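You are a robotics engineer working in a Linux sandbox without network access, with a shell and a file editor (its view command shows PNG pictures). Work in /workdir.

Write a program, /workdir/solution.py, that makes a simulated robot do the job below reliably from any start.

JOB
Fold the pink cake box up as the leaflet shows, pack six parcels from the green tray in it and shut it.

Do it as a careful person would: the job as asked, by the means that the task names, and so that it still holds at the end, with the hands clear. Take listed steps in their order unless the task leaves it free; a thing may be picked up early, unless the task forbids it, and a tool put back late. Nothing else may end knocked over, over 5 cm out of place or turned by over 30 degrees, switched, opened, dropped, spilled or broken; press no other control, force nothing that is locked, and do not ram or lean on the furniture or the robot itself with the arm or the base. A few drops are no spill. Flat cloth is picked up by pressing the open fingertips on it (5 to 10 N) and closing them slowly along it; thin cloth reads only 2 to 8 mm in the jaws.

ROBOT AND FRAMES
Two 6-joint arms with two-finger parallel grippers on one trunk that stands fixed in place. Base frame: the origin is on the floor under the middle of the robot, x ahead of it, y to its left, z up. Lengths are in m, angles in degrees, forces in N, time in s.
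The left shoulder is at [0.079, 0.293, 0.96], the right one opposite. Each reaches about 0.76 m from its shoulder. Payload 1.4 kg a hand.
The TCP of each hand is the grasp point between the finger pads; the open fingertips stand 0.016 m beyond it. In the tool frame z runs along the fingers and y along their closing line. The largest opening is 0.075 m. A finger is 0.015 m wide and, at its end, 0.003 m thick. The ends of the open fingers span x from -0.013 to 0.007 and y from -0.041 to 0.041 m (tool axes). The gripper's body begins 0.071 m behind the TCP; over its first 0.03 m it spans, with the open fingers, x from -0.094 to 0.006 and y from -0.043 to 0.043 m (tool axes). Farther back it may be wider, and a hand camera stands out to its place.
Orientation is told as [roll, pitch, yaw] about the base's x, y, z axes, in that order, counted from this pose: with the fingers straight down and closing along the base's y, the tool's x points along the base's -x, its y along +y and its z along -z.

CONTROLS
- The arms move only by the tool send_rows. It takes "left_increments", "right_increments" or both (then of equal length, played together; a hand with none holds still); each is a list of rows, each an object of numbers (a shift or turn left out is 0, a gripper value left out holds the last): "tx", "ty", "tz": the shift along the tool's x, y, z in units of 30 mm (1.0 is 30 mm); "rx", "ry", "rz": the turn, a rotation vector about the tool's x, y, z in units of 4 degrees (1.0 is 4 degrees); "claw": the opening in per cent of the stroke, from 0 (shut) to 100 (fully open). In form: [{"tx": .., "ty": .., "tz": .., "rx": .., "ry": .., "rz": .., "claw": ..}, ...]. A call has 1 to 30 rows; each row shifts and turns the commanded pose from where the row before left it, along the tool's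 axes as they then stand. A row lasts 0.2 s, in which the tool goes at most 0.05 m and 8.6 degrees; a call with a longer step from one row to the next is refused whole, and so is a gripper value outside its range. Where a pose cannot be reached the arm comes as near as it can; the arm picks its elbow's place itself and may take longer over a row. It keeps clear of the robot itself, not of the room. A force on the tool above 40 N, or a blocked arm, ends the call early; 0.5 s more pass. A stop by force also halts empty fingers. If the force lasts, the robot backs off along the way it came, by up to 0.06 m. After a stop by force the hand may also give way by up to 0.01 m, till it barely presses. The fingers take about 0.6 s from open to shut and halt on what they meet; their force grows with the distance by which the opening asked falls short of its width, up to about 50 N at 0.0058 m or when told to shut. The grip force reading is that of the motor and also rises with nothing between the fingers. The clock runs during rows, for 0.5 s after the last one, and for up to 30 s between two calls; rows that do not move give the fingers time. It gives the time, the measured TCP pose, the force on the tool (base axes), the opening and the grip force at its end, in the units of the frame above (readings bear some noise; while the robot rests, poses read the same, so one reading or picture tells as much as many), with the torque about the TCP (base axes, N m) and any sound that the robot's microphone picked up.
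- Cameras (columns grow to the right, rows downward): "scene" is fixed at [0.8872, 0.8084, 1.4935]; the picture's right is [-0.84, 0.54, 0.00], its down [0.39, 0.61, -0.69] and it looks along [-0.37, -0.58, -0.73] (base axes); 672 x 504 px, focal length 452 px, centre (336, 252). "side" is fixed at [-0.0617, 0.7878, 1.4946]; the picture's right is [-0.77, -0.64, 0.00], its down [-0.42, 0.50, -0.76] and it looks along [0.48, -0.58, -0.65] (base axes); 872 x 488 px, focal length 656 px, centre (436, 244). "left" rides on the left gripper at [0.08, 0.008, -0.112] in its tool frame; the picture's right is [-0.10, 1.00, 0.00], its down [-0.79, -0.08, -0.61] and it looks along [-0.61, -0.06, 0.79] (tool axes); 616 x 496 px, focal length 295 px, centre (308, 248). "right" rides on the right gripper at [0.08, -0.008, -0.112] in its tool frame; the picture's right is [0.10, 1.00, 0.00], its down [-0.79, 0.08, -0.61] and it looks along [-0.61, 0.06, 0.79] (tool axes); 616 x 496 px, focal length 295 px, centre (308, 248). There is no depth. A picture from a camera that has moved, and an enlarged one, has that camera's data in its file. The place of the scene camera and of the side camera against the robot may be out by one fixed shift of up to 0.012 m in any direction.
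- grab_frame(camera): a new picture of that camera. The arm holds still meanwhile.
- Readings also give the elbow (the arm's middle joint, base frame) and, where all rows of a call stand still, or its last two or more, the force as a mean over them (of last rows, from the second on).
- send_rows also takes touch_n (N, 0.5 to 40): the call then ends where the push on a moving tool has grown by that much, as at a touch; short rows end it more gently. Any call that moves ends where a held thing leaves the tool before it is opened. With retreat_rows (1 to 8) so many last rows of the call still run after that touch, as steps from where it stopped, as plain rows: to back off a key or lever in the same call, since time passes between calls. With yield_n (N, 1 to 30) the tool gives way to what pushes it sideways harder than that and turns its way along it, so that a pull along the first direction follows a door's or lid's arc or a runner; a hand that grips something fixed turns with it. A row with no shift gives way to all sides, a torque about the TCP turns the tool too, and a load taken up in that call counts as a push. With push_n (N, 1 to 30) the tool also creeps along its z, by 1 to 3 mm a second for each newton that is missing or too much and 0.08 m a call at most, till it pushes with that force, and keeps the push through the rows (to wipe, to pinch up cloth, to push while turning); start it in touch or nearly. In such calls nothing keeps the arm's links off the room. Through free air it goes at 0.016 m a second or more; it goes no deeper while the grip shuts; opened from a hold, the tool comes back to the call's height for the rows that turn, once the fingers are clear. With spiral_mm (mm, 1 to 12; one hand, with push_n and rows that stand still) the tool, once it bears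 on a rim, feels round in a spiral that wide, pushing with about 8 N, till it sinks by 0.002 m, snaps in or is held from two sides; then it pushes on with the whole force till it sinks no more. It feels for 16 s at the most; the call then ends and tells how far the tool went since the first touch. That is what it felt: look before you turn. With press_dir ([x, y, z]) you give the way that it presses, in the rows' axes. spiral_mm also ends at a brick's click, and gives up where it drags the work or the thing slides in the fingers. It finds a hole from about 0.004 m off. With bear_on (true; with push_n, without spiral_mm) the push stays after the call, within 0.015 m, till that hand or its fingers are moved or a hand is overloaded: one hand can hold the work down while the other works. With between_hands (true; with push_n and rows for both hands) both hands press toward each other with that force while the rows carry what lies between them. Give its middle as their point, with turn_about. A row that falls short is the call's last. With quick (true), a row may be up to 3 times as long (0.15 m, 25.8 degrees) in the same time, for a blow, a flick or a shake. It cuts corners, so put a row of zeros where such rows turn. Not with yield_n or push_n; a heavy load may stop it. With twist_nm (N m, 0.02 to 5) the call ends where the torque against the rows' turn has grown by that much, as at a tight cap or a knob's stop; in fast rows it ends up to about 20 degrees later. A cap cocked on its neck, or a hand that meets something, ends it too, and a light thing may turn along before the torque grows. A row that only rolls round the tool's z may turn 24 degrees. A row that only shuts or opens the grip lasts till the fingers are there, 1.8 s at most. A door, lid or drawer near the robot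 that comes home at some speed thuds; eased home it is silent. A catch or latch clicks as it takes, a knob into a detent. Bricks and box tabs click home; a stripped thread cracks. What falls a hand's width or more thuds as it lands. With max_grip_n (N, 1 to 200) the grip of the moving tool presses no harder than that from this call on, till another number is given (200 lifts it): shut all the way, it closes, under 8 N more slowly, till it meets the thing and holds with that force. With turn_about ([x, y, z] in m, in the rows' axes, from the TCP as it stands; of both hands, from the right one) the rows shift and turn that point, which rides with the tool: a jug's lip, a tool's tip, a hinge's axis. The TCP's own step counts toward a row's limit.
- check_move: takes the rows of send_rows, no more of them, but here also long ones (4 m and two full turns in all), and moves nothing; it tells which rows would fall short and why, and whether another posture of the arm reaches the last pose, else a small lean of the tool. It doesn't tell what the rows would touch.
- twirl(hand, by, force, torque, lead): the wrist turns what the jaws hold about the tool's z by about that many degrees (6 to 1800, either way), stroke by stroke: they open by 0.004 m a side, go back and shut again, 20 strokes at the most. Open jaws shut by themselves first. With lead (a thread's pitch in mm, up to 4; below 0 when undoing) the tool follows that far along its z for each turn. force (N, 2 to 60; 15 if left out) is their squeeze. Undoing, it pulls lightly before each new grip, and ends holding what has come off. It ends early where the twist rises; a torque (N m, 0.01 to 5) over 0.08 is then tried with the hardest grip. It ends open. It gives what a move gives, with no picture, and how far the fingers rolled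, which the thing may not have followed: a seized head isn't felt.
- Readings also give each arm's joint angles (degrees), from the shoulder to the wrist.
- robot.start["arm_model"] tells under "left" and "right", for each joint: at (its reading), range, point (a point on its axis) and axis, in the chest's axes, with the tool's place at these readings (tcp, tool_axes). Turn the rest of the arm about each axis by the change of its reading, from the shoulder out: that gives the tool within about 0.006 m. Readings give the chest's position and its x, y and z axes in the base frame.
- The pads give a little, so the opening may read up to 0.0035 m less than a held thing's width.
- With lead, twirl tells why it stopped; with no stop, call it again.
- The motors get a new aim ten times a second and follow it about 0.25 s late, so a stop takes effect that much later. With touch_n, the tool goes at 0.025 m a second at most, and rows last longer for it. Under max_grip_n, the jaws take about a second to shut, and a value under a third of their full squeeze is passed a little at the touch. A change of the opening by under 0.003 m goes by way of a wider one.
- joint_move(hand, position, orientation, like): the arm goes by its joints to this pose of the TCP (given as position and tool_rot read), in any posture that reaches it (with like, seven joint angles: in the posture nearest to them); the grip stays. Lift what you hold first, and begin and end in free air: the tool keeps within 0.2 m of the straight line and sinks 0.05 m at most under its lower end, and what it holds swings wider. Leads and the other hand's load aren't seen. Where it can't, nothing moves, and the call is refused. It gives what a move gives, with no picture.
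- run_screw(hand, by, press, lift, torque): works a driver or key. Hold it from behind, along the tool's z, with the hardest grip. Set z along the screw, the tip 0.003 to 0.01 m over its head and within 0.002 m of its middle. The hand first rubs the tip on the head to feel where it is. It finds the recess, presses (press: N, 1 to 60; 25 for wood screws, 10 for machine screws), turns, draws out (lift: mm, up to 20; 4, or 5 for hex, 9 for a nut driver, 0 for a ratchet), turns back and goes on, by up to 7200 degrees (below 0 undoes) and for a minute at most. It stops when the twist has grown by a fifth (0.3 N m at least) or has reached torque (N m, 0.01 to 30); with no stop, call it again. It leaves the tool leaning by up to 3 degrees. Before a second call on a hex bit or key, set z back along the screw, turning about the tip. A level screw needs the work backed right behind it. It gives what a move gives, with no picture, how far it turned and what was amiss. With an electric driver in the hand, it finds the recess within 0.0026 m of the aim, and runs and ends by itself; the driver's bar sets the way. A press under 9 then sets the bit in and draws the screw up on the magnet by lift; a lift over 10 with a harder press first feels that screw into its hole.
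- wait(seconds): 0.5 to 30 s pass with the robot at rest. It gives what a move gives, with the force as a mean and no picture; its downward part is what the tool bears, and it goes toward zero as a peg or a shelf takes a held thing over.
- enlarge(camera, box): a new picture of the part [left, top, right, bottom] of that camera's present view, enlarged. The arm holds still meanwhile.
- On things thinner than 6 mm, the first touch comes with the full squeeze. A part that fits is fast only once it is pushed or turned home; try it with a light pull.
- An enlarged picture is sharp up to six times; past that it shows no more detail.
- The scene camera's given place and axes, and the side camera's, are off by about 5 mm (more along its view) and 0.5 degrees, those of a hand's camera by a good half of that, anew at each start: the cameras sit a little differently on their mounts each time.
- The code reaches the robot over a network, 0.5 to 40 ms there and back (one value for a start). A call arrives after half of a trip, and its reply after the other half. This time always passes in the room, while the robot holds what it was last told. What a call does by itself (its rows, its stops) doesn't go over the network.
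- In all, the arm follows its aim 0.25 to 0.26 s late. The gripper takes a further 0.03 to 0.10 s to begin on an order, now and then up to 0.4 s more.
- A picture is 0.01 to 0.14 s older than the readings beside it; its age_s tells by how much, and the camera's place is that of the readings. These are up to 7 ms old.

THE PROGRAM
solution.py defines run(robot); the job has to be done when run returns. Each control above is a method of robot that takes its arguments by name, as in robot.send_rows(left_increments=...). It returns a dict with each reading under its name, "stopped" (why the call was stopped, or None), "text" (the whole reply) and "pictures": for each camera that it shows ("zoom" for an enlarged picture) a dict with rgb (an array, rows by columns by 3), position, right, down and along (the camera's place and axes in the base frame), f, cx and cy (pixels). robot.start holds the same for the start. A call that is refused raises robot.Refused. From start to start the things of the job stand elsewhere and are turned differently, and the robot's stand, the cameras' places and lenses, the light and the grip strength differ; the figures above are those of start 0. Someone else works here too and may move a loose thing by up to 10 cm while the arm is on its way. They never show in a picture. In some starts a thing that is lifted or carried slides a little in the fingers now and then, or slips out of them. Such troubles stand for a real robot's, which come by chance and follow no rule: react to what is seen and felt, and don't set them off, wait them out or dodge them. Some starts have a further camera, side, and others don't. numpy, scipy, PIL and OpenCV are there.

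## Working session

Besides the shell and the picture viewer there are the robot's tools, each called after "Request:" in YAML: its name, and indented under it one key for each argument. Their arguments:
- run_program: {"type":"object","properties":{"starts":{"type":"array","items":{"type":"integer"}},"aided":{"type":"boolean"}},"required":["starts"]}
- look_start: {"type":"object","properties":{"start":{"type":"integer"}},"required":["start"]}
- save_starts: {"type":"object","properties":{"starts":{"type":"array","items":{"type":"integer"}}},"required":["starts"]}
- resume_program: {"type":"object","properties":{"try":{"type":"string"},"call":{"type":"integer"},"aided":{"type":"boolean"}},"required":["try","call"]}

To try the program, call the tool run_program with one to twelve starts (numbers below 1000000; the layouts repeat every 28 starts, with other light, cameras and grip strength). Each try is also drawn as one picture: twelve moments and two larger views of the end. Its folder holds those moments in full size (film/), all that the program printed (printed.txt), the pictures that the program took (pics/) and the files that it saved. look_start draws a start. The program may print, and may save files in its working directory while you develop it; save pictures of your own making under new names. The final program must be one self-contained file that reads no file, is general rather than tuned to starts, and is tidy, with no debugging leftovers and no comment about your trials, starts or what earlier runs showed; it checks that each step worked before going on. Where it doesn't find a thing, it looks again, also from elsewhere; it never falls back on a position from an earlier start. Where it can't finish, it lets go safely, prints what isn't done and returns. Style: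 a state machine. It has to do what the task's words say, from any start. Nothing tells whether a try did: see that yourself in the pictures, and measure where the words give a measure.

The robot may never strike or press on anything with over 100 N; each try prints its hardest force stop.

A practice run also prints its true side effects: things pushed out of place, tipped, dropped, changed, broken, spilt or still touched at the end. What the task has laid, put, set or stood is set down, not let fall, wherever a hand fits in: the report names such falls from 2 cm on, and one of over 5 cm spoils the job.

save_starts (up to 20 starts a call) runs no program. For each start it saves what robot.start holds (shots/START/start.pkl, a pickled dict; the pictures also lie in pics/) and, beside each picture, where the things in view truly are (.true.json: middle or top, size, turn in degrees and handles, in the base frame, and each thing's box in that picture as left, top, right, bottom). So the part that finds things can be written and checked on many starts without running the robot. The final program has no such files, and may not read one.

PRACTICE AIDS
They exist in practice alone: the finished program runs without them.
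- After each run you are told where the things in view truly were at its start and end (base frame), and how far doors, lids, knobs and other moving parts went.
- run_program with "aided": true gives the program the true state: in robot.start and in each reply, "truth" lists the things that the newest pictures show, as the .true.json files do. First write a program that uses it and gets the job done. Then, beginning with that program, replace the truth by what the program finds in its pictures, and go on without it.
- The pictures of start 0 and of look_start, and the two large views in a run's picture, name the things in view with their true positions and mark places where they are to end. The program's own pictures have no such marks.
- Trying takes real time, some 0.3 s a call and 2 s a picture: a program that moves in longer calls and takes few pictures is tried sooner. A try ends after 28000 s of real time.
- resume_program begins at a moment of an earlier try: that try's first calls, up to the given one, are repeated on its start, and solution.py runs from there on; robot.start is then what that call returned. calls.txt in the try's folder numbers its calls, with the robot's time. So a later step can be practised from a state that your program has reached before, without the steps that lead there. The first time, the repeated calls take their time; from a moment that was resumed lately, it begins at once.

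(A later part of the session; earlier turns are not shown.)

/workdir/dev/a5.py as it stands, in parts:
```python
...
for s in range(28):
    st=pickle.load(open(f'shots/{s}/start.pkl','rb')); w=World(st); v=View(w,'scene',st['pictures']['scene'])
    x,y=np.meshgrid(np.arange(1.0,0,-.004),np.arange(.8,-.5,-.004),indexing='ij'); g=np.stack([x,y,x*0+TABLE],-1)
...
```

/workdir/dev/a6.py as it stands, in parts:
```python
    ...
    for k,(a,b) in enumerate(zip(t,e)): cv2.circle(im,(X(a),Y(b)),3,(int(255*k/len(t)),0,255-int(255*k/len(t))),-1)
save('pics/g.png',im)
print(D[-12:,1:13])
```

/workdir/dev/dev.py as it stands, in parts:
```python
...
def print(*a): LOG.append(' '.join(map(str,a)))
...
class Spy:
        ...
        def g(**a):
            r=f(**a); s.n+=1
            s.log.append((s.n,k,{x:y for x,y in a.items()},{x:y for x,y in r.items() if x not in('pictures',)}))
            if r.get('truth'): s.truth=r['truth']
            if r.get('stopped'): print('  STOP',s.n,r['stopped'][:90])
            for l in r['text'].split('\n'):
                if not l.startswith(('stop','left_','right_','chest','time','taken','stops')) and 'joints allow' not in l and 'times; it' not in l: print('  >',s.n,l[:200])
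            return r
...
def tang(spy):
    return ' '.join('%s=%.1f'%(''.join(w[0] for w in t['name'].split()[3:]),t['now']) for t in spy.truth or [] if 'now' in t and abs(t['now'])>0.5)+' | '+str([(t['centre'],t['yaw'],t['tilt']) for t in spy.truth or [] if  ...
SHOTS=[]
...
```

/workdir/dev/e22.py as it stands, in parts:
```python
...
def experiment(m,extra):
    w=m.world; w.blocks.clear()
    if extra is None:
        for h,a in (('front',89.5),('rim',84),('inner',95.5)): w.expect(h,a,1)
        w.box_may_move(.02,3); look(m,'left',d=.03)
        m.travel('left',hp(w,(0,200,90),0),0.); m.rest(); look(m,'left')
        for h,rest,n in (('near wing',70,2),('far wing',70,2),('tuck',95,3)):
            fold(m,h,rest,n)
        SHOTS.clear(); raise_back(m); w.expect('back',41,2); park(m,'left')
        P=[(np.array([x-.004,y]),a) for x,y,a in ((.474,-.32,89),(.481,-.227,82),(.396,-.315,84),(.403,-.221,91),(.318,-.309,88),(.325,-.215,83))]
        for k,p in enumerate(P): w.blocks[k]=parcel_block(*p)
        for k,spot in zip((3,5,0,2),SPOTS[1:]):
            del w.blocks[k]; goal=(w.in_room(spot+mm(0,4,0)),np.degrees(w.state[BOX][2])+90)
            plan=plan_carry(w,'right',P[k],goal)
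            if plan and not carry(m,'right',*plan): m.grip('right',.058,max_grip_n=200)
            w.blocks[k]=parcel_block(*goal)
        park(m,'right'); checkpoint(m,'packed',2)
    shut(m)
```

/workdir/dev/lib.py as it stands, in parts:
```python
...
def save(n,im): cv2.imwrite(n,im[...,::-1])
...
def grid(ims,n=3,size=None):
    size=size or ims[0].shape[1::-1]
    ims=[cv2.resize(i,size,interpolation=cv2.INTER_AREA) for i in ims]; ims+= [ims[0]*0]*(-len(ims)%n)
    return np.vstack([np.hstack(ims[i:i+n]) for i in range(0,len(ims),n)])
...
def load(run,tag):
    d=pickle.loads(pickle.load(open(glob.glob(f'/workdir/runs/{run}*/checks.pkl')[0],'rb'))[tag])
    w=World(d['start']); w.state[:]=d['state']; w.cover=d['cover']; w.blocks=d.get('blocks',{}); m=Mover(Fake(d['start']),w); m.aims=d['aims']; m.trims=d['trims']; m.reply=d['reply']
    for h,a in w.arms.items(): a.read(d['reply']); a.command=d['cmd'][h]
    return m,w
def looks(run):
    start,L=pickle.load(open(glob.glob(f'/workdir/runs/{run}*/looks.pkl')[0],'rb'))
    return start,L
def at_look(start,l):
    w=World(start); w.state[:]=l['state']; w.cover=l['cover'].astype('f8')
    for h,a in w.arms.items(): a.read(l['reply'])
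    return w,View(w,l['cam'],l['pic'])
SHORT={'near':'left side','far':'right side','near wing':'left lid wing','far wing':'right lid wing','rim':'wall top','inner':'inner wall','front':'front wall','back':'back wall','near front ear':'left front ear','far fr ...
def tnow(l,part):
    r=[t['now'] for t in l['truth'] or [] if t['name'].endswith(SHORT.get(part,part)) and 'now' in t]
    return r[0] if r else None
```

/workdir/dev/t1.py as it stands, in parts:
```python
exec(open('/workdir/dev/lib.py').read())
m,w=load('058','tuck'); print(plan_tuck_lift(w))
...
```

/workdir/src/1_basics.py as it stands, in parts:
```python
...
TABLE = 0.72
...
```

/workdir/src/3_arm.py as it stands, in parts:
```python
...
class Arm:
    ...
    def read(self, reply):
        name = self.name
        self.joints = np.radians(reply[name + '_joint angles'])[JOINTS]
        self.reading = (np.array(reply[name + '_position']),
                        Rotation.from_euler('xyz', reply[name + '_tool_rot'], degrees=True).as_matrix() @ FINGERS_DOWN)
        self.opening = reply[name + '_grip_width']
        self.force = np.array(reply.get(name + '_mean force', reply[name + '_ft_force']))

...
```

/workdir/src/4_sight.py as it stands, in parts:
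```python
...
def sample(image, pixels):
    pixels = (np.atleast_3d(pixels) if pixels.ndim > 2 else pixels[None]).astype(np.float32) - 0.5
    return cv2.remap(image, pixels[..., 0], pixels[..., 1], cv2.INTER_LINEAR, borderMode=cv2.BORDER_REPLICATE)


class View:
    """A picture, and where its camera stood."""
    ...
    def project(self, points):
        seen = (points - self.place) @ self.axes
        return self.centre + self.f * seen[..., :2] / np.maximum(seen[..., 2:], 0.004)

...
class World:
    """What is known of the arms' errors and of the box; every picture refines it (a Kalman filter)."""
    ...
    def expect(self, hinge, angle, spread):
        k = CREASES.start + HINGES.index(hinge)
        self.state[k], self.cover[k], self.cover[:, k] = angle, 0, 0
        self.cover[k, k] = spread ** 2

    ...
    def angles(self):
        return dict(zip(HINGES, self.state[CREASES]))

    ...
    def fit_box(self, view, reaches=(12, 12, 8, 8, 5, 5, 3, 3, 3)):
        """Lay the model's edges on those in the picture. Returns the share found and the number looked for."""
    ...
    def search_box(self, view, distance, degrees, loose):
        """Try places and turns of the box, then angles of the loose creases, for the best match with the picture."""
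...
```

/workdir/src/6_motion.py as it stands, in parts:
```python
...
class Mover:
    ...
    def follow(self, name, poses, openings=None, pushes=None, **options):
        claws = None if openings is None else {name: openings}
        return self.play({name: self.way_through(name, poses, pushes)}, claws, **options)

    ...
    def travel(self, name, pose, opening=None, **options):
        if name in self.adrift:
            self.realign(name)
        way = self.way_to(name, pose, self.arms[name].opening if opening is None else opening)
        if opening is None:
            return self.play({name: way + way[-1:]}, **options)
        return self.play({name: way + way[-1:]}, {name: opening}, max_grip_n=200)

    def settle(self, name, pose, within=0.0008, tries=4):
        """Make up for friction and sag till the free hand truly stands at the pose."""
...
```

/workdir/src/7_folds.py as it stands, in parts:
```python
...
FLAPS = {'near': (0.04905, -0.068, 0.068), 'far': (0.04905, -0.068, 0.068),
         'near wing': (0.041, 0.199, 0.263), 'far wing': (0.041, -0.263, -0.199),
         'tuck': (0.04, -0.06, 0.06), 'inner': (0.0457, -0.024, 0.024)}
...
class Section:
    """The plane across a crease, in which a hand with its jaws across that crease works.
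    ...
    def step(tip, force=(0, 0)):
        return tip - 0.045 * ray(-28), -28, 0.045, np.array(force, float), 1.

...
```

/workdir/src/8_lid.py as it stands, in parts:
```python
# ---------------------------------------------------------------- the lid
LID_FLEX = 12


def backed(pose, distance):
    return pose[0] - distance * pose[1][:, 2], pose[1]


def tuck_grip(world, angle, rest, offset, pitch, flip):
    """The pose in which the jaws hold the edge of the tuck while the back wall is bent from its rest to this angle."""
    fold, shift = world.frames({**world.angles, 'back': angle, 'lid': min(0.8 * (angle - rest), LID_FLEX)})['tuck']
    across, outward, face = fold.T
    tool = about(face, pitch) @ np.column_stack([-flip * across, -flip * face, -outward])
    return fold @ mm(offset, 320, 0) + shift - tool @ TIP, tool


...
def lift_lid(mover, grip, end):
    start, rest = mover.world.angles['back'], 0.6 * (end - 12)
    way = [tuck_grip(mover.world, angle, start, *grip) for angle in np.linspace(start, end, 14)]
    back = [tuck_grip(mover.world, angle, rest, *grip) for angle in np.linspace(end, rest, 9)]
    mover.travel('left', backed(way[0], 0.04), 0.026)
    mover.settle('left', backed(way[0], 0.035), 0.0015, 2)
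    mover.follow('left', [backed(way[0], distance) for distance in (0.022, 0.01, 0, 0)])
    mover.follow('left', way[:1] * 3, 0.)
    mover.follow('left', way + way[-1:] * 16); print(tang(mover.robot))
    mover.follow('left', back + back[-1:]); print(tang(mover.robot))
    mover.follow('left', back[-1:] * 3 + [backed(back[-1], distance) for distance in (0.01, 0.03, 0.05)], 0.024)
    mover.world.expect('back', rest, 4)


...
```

```bash
cd /workdir && cat > dev/t2.py <<'E'
exec(open('/workdir/dev/lib.py').read())
st,L=looks('064'); ims=[]
for l in L:
    if l.get('loose'):
        w,v=at_look(st,l); im=v.rgb.copy(); h=list(l['loose'])[0]; cv2.putText(im,f"{l['n']} {h} {tnow(l,h)}",(5,25),0,.8,(0,0,255),2); ims.append(im)
save('pics/g.png',grid(ims[:6],3,(560,450)))
E
python3 dev/t2.py; ls runs/*/looks.pkl
```

```text
runs/032_start18/looks.pkl
runs/035_start18/looks.pkl
runs/037_start18/looks.pkl
runs/038_start18/looks.pkl
runs/039_start18/looks.pkl
runs/040_start18/looks.pkl
runs/041_start18/looks.pkl
runs/042_start18/looks.pkl
runs/043_start18/looks.pkl
runs/044_start18/looks.pkl
runs/046_start18/looks.pkl
runs/047_start18/looks.pkl
runs/048_start18/looks.pkl
runs/049_start18/looks.pkl
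runs/050_start18/looks.pkl
runs/051_start18/looks.pkl
runs/052_start18/looks.pkl
runs/054_start18/looks.pkl
runs/055_start18/looks.pkl
runs/056_start18/looks.pkl
runs/057_start18/looks.pkl
runs/058_start18/looks.pkl
runs/064_start18/looks.pkl
```

View /workdir/pics/g.png

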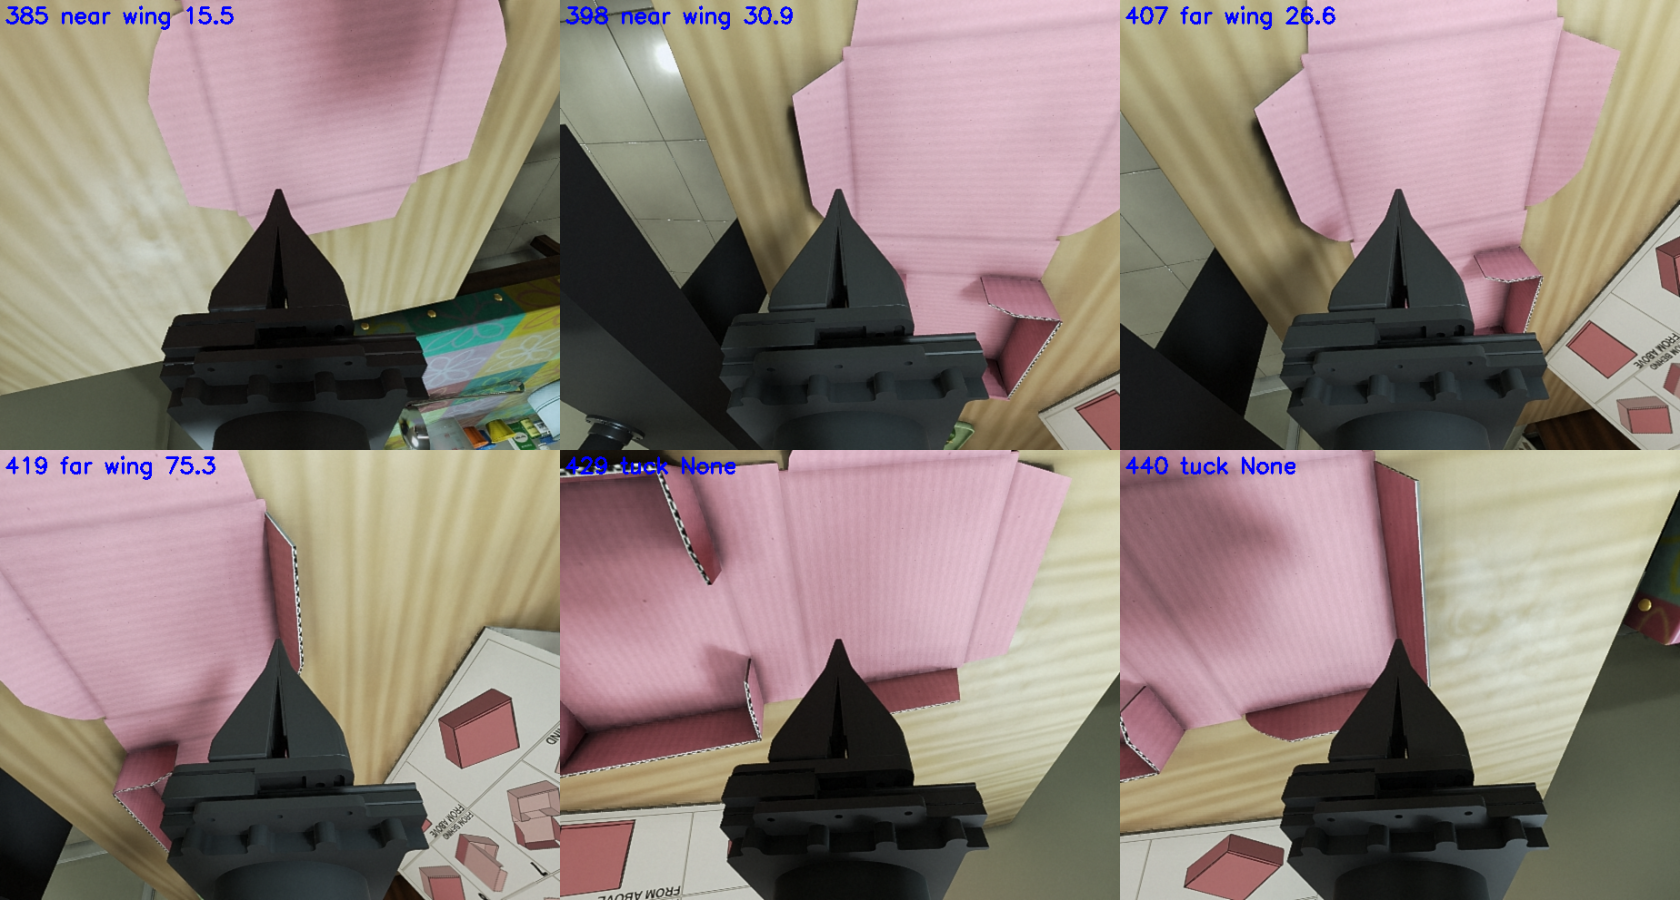

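```bash
cd /workdir && cat > dev/t2.py <<'E'
exec(open('/workdir/dev/lib.py').read())
import os
SHORT['tuck']='lid flap'
C=[]
for r in sorted(glob.glob('runs/*/looks.pkl')):
    r=r.split('/')[1][:3]; st,L=looks(r)
    for l in L:
        for h in l.get('loose') or {}:
            t=tnow(l,h)
            if t is not None: C.append((r,st,l,h,t))
print(len(C))
seen=set()
for r,st,l,h,t in C:
    if (h,round(t)) in seen: continue
    seen.add((h,round(t)))
    w,v=at_look(st,l); w.search_box(v,.02,4,{h:(0,120)}); a=w.angles[h]; f=w.fit_box(v,(8,5,5,3,3,3))
    sec=Section(w,h,'left',0,0,1) if h in FLAPS else None
    print(r,l['n'],h,t,'search',a,'fit %.1f'%w.angles[h],'%.2f %d'%f,sec and 'u %.0f'%((v.place-sec.origin)@sec.out*1e3),'<<<<' if abs(w.angles[h]-t)>4 else '')
E
python3 dev/t2.py
```

```text
43
038 218 rim 3.5 search 18.0 fit 15.9 0.57 151 None <<<<
039 243 inner 91.3 search 90.0 fit 89.5 0.61 206 u -99 
049 205 inner 7.8 search 12.0 fit 15.2 0.68 214 u -165 <<<<
050 149 far 87.7 search 84.0 fit 85.0 0.61 199 u -85 
050 168 far 88.8 search 86.0 fit 86.5 0.64 185 u -82 
050 187 far 90.6 search 86.0 fit 88.5 0.64 198 u -85 
050 206 near 85.8 search 82.0 fit 85.5 0.65 191 u -104 
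050 225 near 87.7 search 84.0 fit 87.0 0.65 182 u -105 
051 307 inner 0.2 search 62.0 fit 62.0 0.18 222 u -172 <<<<
052 309 inner 10.4 search 14.0 fit 16.9 0.50 215 u -162 <<<<
055 322 inner 13.3 search 12.0 fit 15.1 0.72 220 u -158 
058 384 near wing 27.0 search 24.0 fit 25.9 0.96 123 u -157 
058 396 near wing 64.4 search 58.0 fit 62.7 0.76 118 u -48 
058 409 near wing 78.9 search 74.0 fit 77.4 0.85 149 u -107 
058 421 near wing 88.4 search 84.0 fit 84.1 0.77 149 u -109 <<<<
058 431 far wing 26.2 search 22.0 fit 25.9 0.75 154 u -156 
058 442 far wing 77.0 search 72.0 fit 75.3 0.70 103 u -25 
058 455 far wing 86.6 search 84.0 fit 85.2 0.67 155 u -92 
058 465 tuck 28.1 search 36.0 fit 35.0 0.46 233 u -151 <<<<
058 476 tuck 87.1 search 82.0 fit 86.0 0.70 113 u -23 
058 488 tuck 94.1 search 88.0 fit 91.8 0.74 193 u -86 
064 385 near wing 15.5 search 12.0 fit 14.6 0.95 122 u -161 
064 398 near wing 30.9 search 6.0 fit 6.0 0.77 129 u -36 <<<<
064 407 far wing 26.6 search 20.0 fit 24.1 0.73 164 u -148 
064 419 far wing 75.3 search 52.0 fit 51.4 0.29 99 u -8 <<<<
064 429 tuck 14.4 search 16.0 fit 17.2 0.61 242 u -162 
064 440 tuck 64.5 search 58.0 fit 59.6 0.66 116 u -22 <<<<
064 452 tuck 93.3 search 88.0 fit 90.3 0.66 181 u -89 
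```

```bash
cd /workdir
cat > dev/t3.py <<'E'
exec(open('/workdir/dev/lib.py').read())
ims=[]
for s in range(28):
    st=pickle.load(open(f'shots/{s}/start.pkl','rb')); w=World(st); v=View(w,'scene',st['pictures']['scene'])
    x,y=np.meshgrid(np.arange(0.95,.1,-.004),np.arange(.8,-.55,-.004),indexing='ij'); g=np.stack([x,y,x*0+TABLE],-1)
    im=sample(v.rgb,v.project(g)).copy()
    for X in (.3,.62,.7): r=int((.95-X)/.004); im[r,::4]=(0,0,255)
    cv2.putText(im,str(s)+('s' if 'side' in st['pictures'] else ''),(3,20),0,.7,(255,255,0),2); ims.append(im)
save('pics/g.png',grid(ims,5))
E
python3 dev/t3.py
```

```text
(no output)
```

View /workdir/pics/g.png

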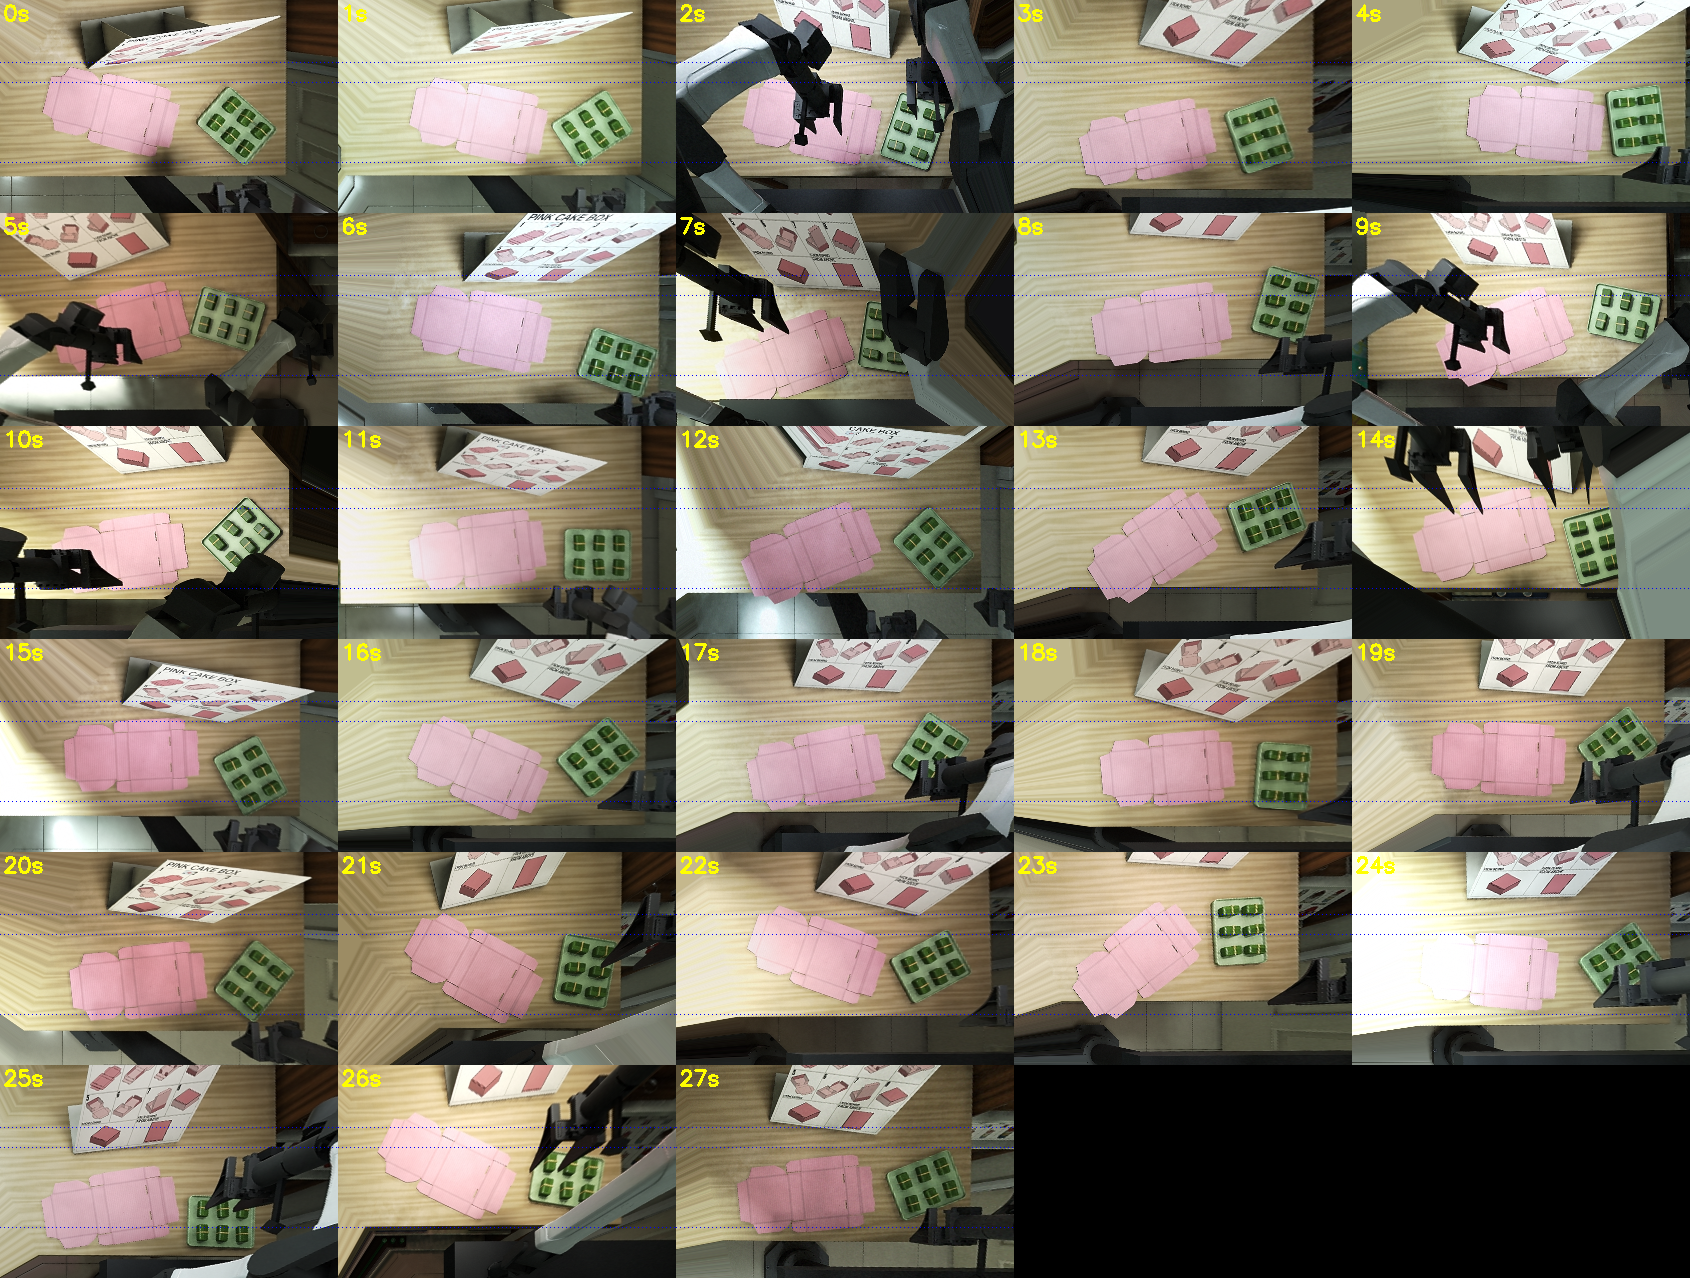

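```bash
cd /workdir
python3 - <<'E'
s=open('src/8_lid.py').read()
s=s.replace("""def tuck_grip(world, angle, rest, offset, pitch, flip):""","""def tuck_grip(world, angle, rest, offset, pitch, flip, tuck=TUCK):""")
s=s.replace("{**world.angles, 'back': angle, 'lid': min(0.8 * (angle - rest), LID_FLEX)}","{'back': angle, 'lid': min(0.8 * (angle - rest), LID_FLEX), 'tuck': tuck}")
s=s.replace("LID_FLEX = 12\n","LID_FLEX = 12\nTUCK = 79\n")
s=s.replace("""    mover.travel('left', backed(way[0], 0.04), 0.026)
    mover.settle('left', backed(way[0], 0.035), 0.0015, 2)
    mover.follow('left', [backed(way[0], distance) for distance in (0.022, 0.01, 0, 0)])
    mover.follow('left', way[:1] * 3, 0.)
""","""    easing = [tuck_grip(mover.world, start, start, *grip, tuck) for tuck in np.linspace(mover.world.angles['tuck'], TUCK - 3, 6)]
    mover.travel('left', backed(easing[0], 0.04), 0.026)
    mover.settle('left', backed(easing[0], 0.035), 0.0015, 2)
    mover.follow('left', [backed(easing[0], distance) for distance in (0.022, 0.01, 0, 0)])
    mover.follow('left', easing[:1] * 3 + easing + easing[-1:] * 2, 0.); print(tang(mover.robot))
    mover.world.expect('tuck', TUCK, 3)
""")
open('src/8_lid.py','w').write(s)
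s=open('dev/e22.py').read()
a=s.index("        for h,a in (('front'"); b=s.index("        SHOTS.clear()")
open('dev/e22.py','w').write(s[:a]+s[b:])
E
./b e22 058_start18 tuck
```

```text
resume call 488
```

Request:
resume_program:
  try: "058_start18"
  call: 488
  aided: true

```text
start 18: the program ran to its end; ended at 1140 s after 75 calls; force stops 0; side effects: none; picture: runs/065_start18/film.png
truly, at the start (base frame, m): pink cake box middle [0.433, 0.112, 0.721], turned 5.0 degrees; parcel middle [0.474, -0.32, 0.733], turned 89.0 degrees; pink cake box inside top [0.433, 0.114, 0.723], turned 5.0 degrees; parcel middle [0.481, -0.227, 0.733], turned 82.0 degrees; parcel middle [0.396, -0.315, 0.733], turned 84.0 degrees; parcel middle [0.403, -0.221, 0.733], turned 91.0 degrees; parcel middle [0.318, -0.309, 0.733], turned 88.0 degrees; parcel middle [0.325, -0.215, 0.733], turned 83.0 degrees; pink cake box left front ear middle [0.324, -0.01, 0.721], turned to -0.0 degrees (shut 90.0, open 0.0); pink cake box left side middle [0.315, 0.102, 0.721], turned to 0.0 degrees (shut 90.0, open 0.0); pink cake box front wall middle [0.443, 0.001, 0.721], turned to -0.0 degrees (shut 90.0, open 0.0); pink cake box wall top middle [0.445, -0.026, 0.721], turned to -0.0 degrees (shut 90.0, open 0.0); pink cake box inner wall middle [0.448, -0.054, 0.721], turned to -0.0 degrees (shut 90.0, open 0.0); pink cake box left back ear middle [0.305, 0.212, 0.721], turned to 0.0 degrees (shut 90.0, open 0.0); green tray middle [0.399, -0.268, 0.726], turned 86.0 degrees; pink cake box back wall middle [0.424, 0.223, 0.721], turned to -0.0 degrees (shut 90.0, open 0.0)
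truly, at the end (base frame, m): pink cake box middle [0.427, 0.158, 0.721], turned 3.0 degrees; parcel middle [0.429, 0.199, 0.732], turned 94.0 degrees; parcel middle [0.319, -0.309, 0.733], turned 88.0 degrees; parcel middle [0.325, -0.215, 0.733], turned 83.0 degrees; pink cake box wall top middle [0.432, 0.074, 0.771], turned to 83.5 degrees (shut 90.0, open 0.0); pink cake box lid flap middle [0.431, 0.086, 0.789], turned to 93.9 degrees (shut 90.0, open 0.0); pink cake box front wall middle [0.432, 0.071, 0.746], turned to 89.5 degrees (shut 90.0, open 0.0); pink cake box inner wall middle [0.432, 0.078, 0.747], turned to 95.6 degrees (shut 90.0, open 0.0); pink cake box lid middle [0.427, 0.168, 0.79], turned to 80.3 degrees (shut 90.0, open 0.0); pink cake box left lid wing middle [0.337, 0.155, 0.772], turned to 88.2 degrees (shut 90.0, open 0.0); pink cake box right lid wing middle [0.517, 0.166, 0.772], turned to 88.6 degrees (shut 90.0, open 0.0); pink cake box left side middle [0.333, 0.152, 0.746], turned to 89.5 degrees (shut 90.0, open 0.0); pink cake box right side middle [0.521, 0.163, 0.746], turned to 90.7 degrees (shut 90.0, open 0.0); pink cake box back wall middle [0.422, 0.246, 0.746], turned to 86.1 degrees (shut 90.0, open 0.0); pink cake box left back ear middle [0.355, 0.237, 0.746], turned to 89.3 degrees (shut 90.0, open 0.0); pink cake box right back ear middle [0.489, 0.245, 0.746], turned to 89.4 degrees (shut 90.0, open 0.0)
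truly, parts that move: pink cake box left front ear turns from 90 (shut) to 0 (open) degrees: -0 at the start, -0 to 89.6 on the way, 89.6 at the end; pink cake box left side turns from 90 (shut) to 0 (open) degrees: 0 at the start, 0 to 89.5 on the way, 89.5 at the end; pink cake box front wall turns from 90 (shut) to 0 (open) degrees: -0 at the start, -0 to 89.5 on the way, 89.5 at the end; pink cake box wall top turns from 90 (shut) to 0 (open) degrees: -0 at the start, -0 to 83.5 on the way, 83.5 at the end; pink cake box inner wall turns from 90 (shut) to 0 (open) degrees: -0 at the start, -0 to 95.6 on the way, 95.6 at the end; pink cake box left back ear turns from 90 (shut) to 0 (open) degrees: 0 at the start, 0 to 89.6 on the way, 89.3 at the end; pink cake box back wall turns from 90 (shut) to 0 (open) degrees: -0 at the start, -0 to 86.1 on the way, 86.1 at the end; pink cake box left lid wing turns from 90 (shut) to 0 (open) degrees: 88.2 at the start, 88.2 to 88.2 on the way, 88.2 at the end
```

```bash
cd /workdir && W=150 ./p | grep -v "grip tip\|put tip\| l .* A " | sed 's/iw=95.. //;s/wt=83.. //;s/lfe=89.. //'
```

```text
/workdir/runs/065_start18
(0, 10, 1) 46 [ 0.   -0.03  0.02] [ 0.25  0.32 -0.92]
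lf=76.4 rs=90.8 ls=88.9 llw=88.2 | [([0.427, 0.162, 0.721], 1.0, 0)]
lf=79.5 l=13.7 rs=90.8 ls=88.9 llw=88.2 | [([0.429, 0.163, 0.721], 0.0, 0)]
lf=79.8 l=0.6 rs=90.8 ls=88.9 llw=88.2 | [([0.428, 0.164, 0.721], 1.0, 0)]
lf=79.8 rs=90.7 ls=88.9 rbe=88.0 l=-0.7 | [([0.428, 0.164, 0.721], 1.0, 0)]
[[-0.53, -0.8, 0.28], [-0.83, 0.41, -0.37], [0.18, -0.43, -0.88]]
lf=81.1 l=2.3 rs=90.7 ls=88.9 llw=88.2 | [([0.428, 0.164, 0.721], 1.0, 0)]
lf=81.1 l=10.4 rs=90.7 ls=88.9 llw=88.2 | [([0.428, 0.164, 0.721], 1.0, 0)]
lf=81.1 l=11.4 rs=90.7 ls=88.9 llw=88.2 | [([0.428, 0.164, 0.721], 1.0, 0)]
lf=81.1 l=14.0 rs=90.7 ls=88.9 llw=88.2 | [([0.428, 0.164, 0.721], 1.0, 0)]
lf=81.1 l=13.9 rs=90.7 ls=88.9 llw=88.2 | [([0.428, 0.164, 0.721], 1.0, 0)]
lf=81.1 l=0.8 rs=90.7 ls=88.9 llw=88.2 | [([0.428, 0.164, 0.721], 1.0, 0)]
CHECK packed 544
lf=81.1 l=12.9 llw=88.2 rlw=86.5 ls=88.9 rs=90.7 | [([0.428, 0.158, 0.721], 3.0, 0)]
l=29.5 lf=81.1 llw=88.2 rlw=86.5 ls=88.9 rs=90.7 | [([0.428, 0.158, 0.721], 3.0, 0)]
l=46.9 lf=81.1 llw=88.2 rlw=88.2 ls=88.9 rs=90.7 | [([0.428, 0.158, 0.721], 3.0, 0)]
l=65.1 lf=81.1 llw=88.2 rlw=88.7 ls=88.9 rs=90.7 | [([0.427, 0.157, 0.721], 3.0, 0)]
552 66 l=65.1 lf=81.1 llw=88.2 rlw=88.7 ls=88.9 rs=90.7 | [([0.427, 0.157, 0.721], 3.0, 0)]
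lf=99.8 l=65.0 llw=88.2 rlw=88.7 ls=88.9 rs=90.7 | [([0.427, 0.157, 0.721], 3.0, 0)]
   553 r  tip [  2.6 -70.6  87.4] err [ 2.6 -0.6 -0.1] [ 0.1 -0.3  0.5] F [-5.  -3.5  1. ] w 0.0 40.4
lf=99.7 l=74.7 llw=88.2 rlw=88.7 ls=88.9 rs=90.7 | [([0.427, 0.157, 0.721], 3.0, 0)]
   554 r  tip [  0.8 -76.   66.5] err [ 0.9 -1.2 -0.9] [-0.8  0.5 -0.1] F [-1.   0.1  0.6] w 0.0 40.1
lf=98.6 l=80.2 llw=88.2 rlw=88.4 ls=88.9 rs=90.7 | [([0.427, 0.157, 0.721], 3.0, 0)]
   555 r  tip [  1.  -77.8  59. ] err [ 1.  -1.6 -2.3] [-1.1  0.6 -0.3] F [-3.9 -1.5  1.9] w 0.0 39.0
l=90.0 lf=94.0 llw=88.2 ls=89.2 rlw=88.0 rs=90.7 | [([0.427, 0.157, 0.721], 3.0, 0)]
   557 l  tip [ -4.5 -41.2  53.7] err [-4.2 -0.7 -1.7] [-0.   0.5 -1.3] F [-0.   1.9  2.8] w 0.0 38.6
   558 l  tip [ -4.7 -37.8  49. ] err [ 1.8 -4.4  3.5] [-1.5 -1.2 -1.2] F [ 0.8 -0.4  3.2] w 0.0 38.1
l=92.1 lf=93.9 llw=88.2 ls=89.5 rlw=88.0 rs=90.7 | [([0.427, 0.157, 0.721], 3.0, 0)]
562 off lf=93.9 l=80.3 llw=88.2 rlw=88.6 ls=89.5 rs=90.7 | [([0.427, 0.158, 0.721], 3.0, 0)]
lf=93.9 l=80.3 llw=88.2 rlw=88.6 ls=89.5 rs=90.7 | [([0.427, 0.158, 0.721], 3.0, 0)]
```

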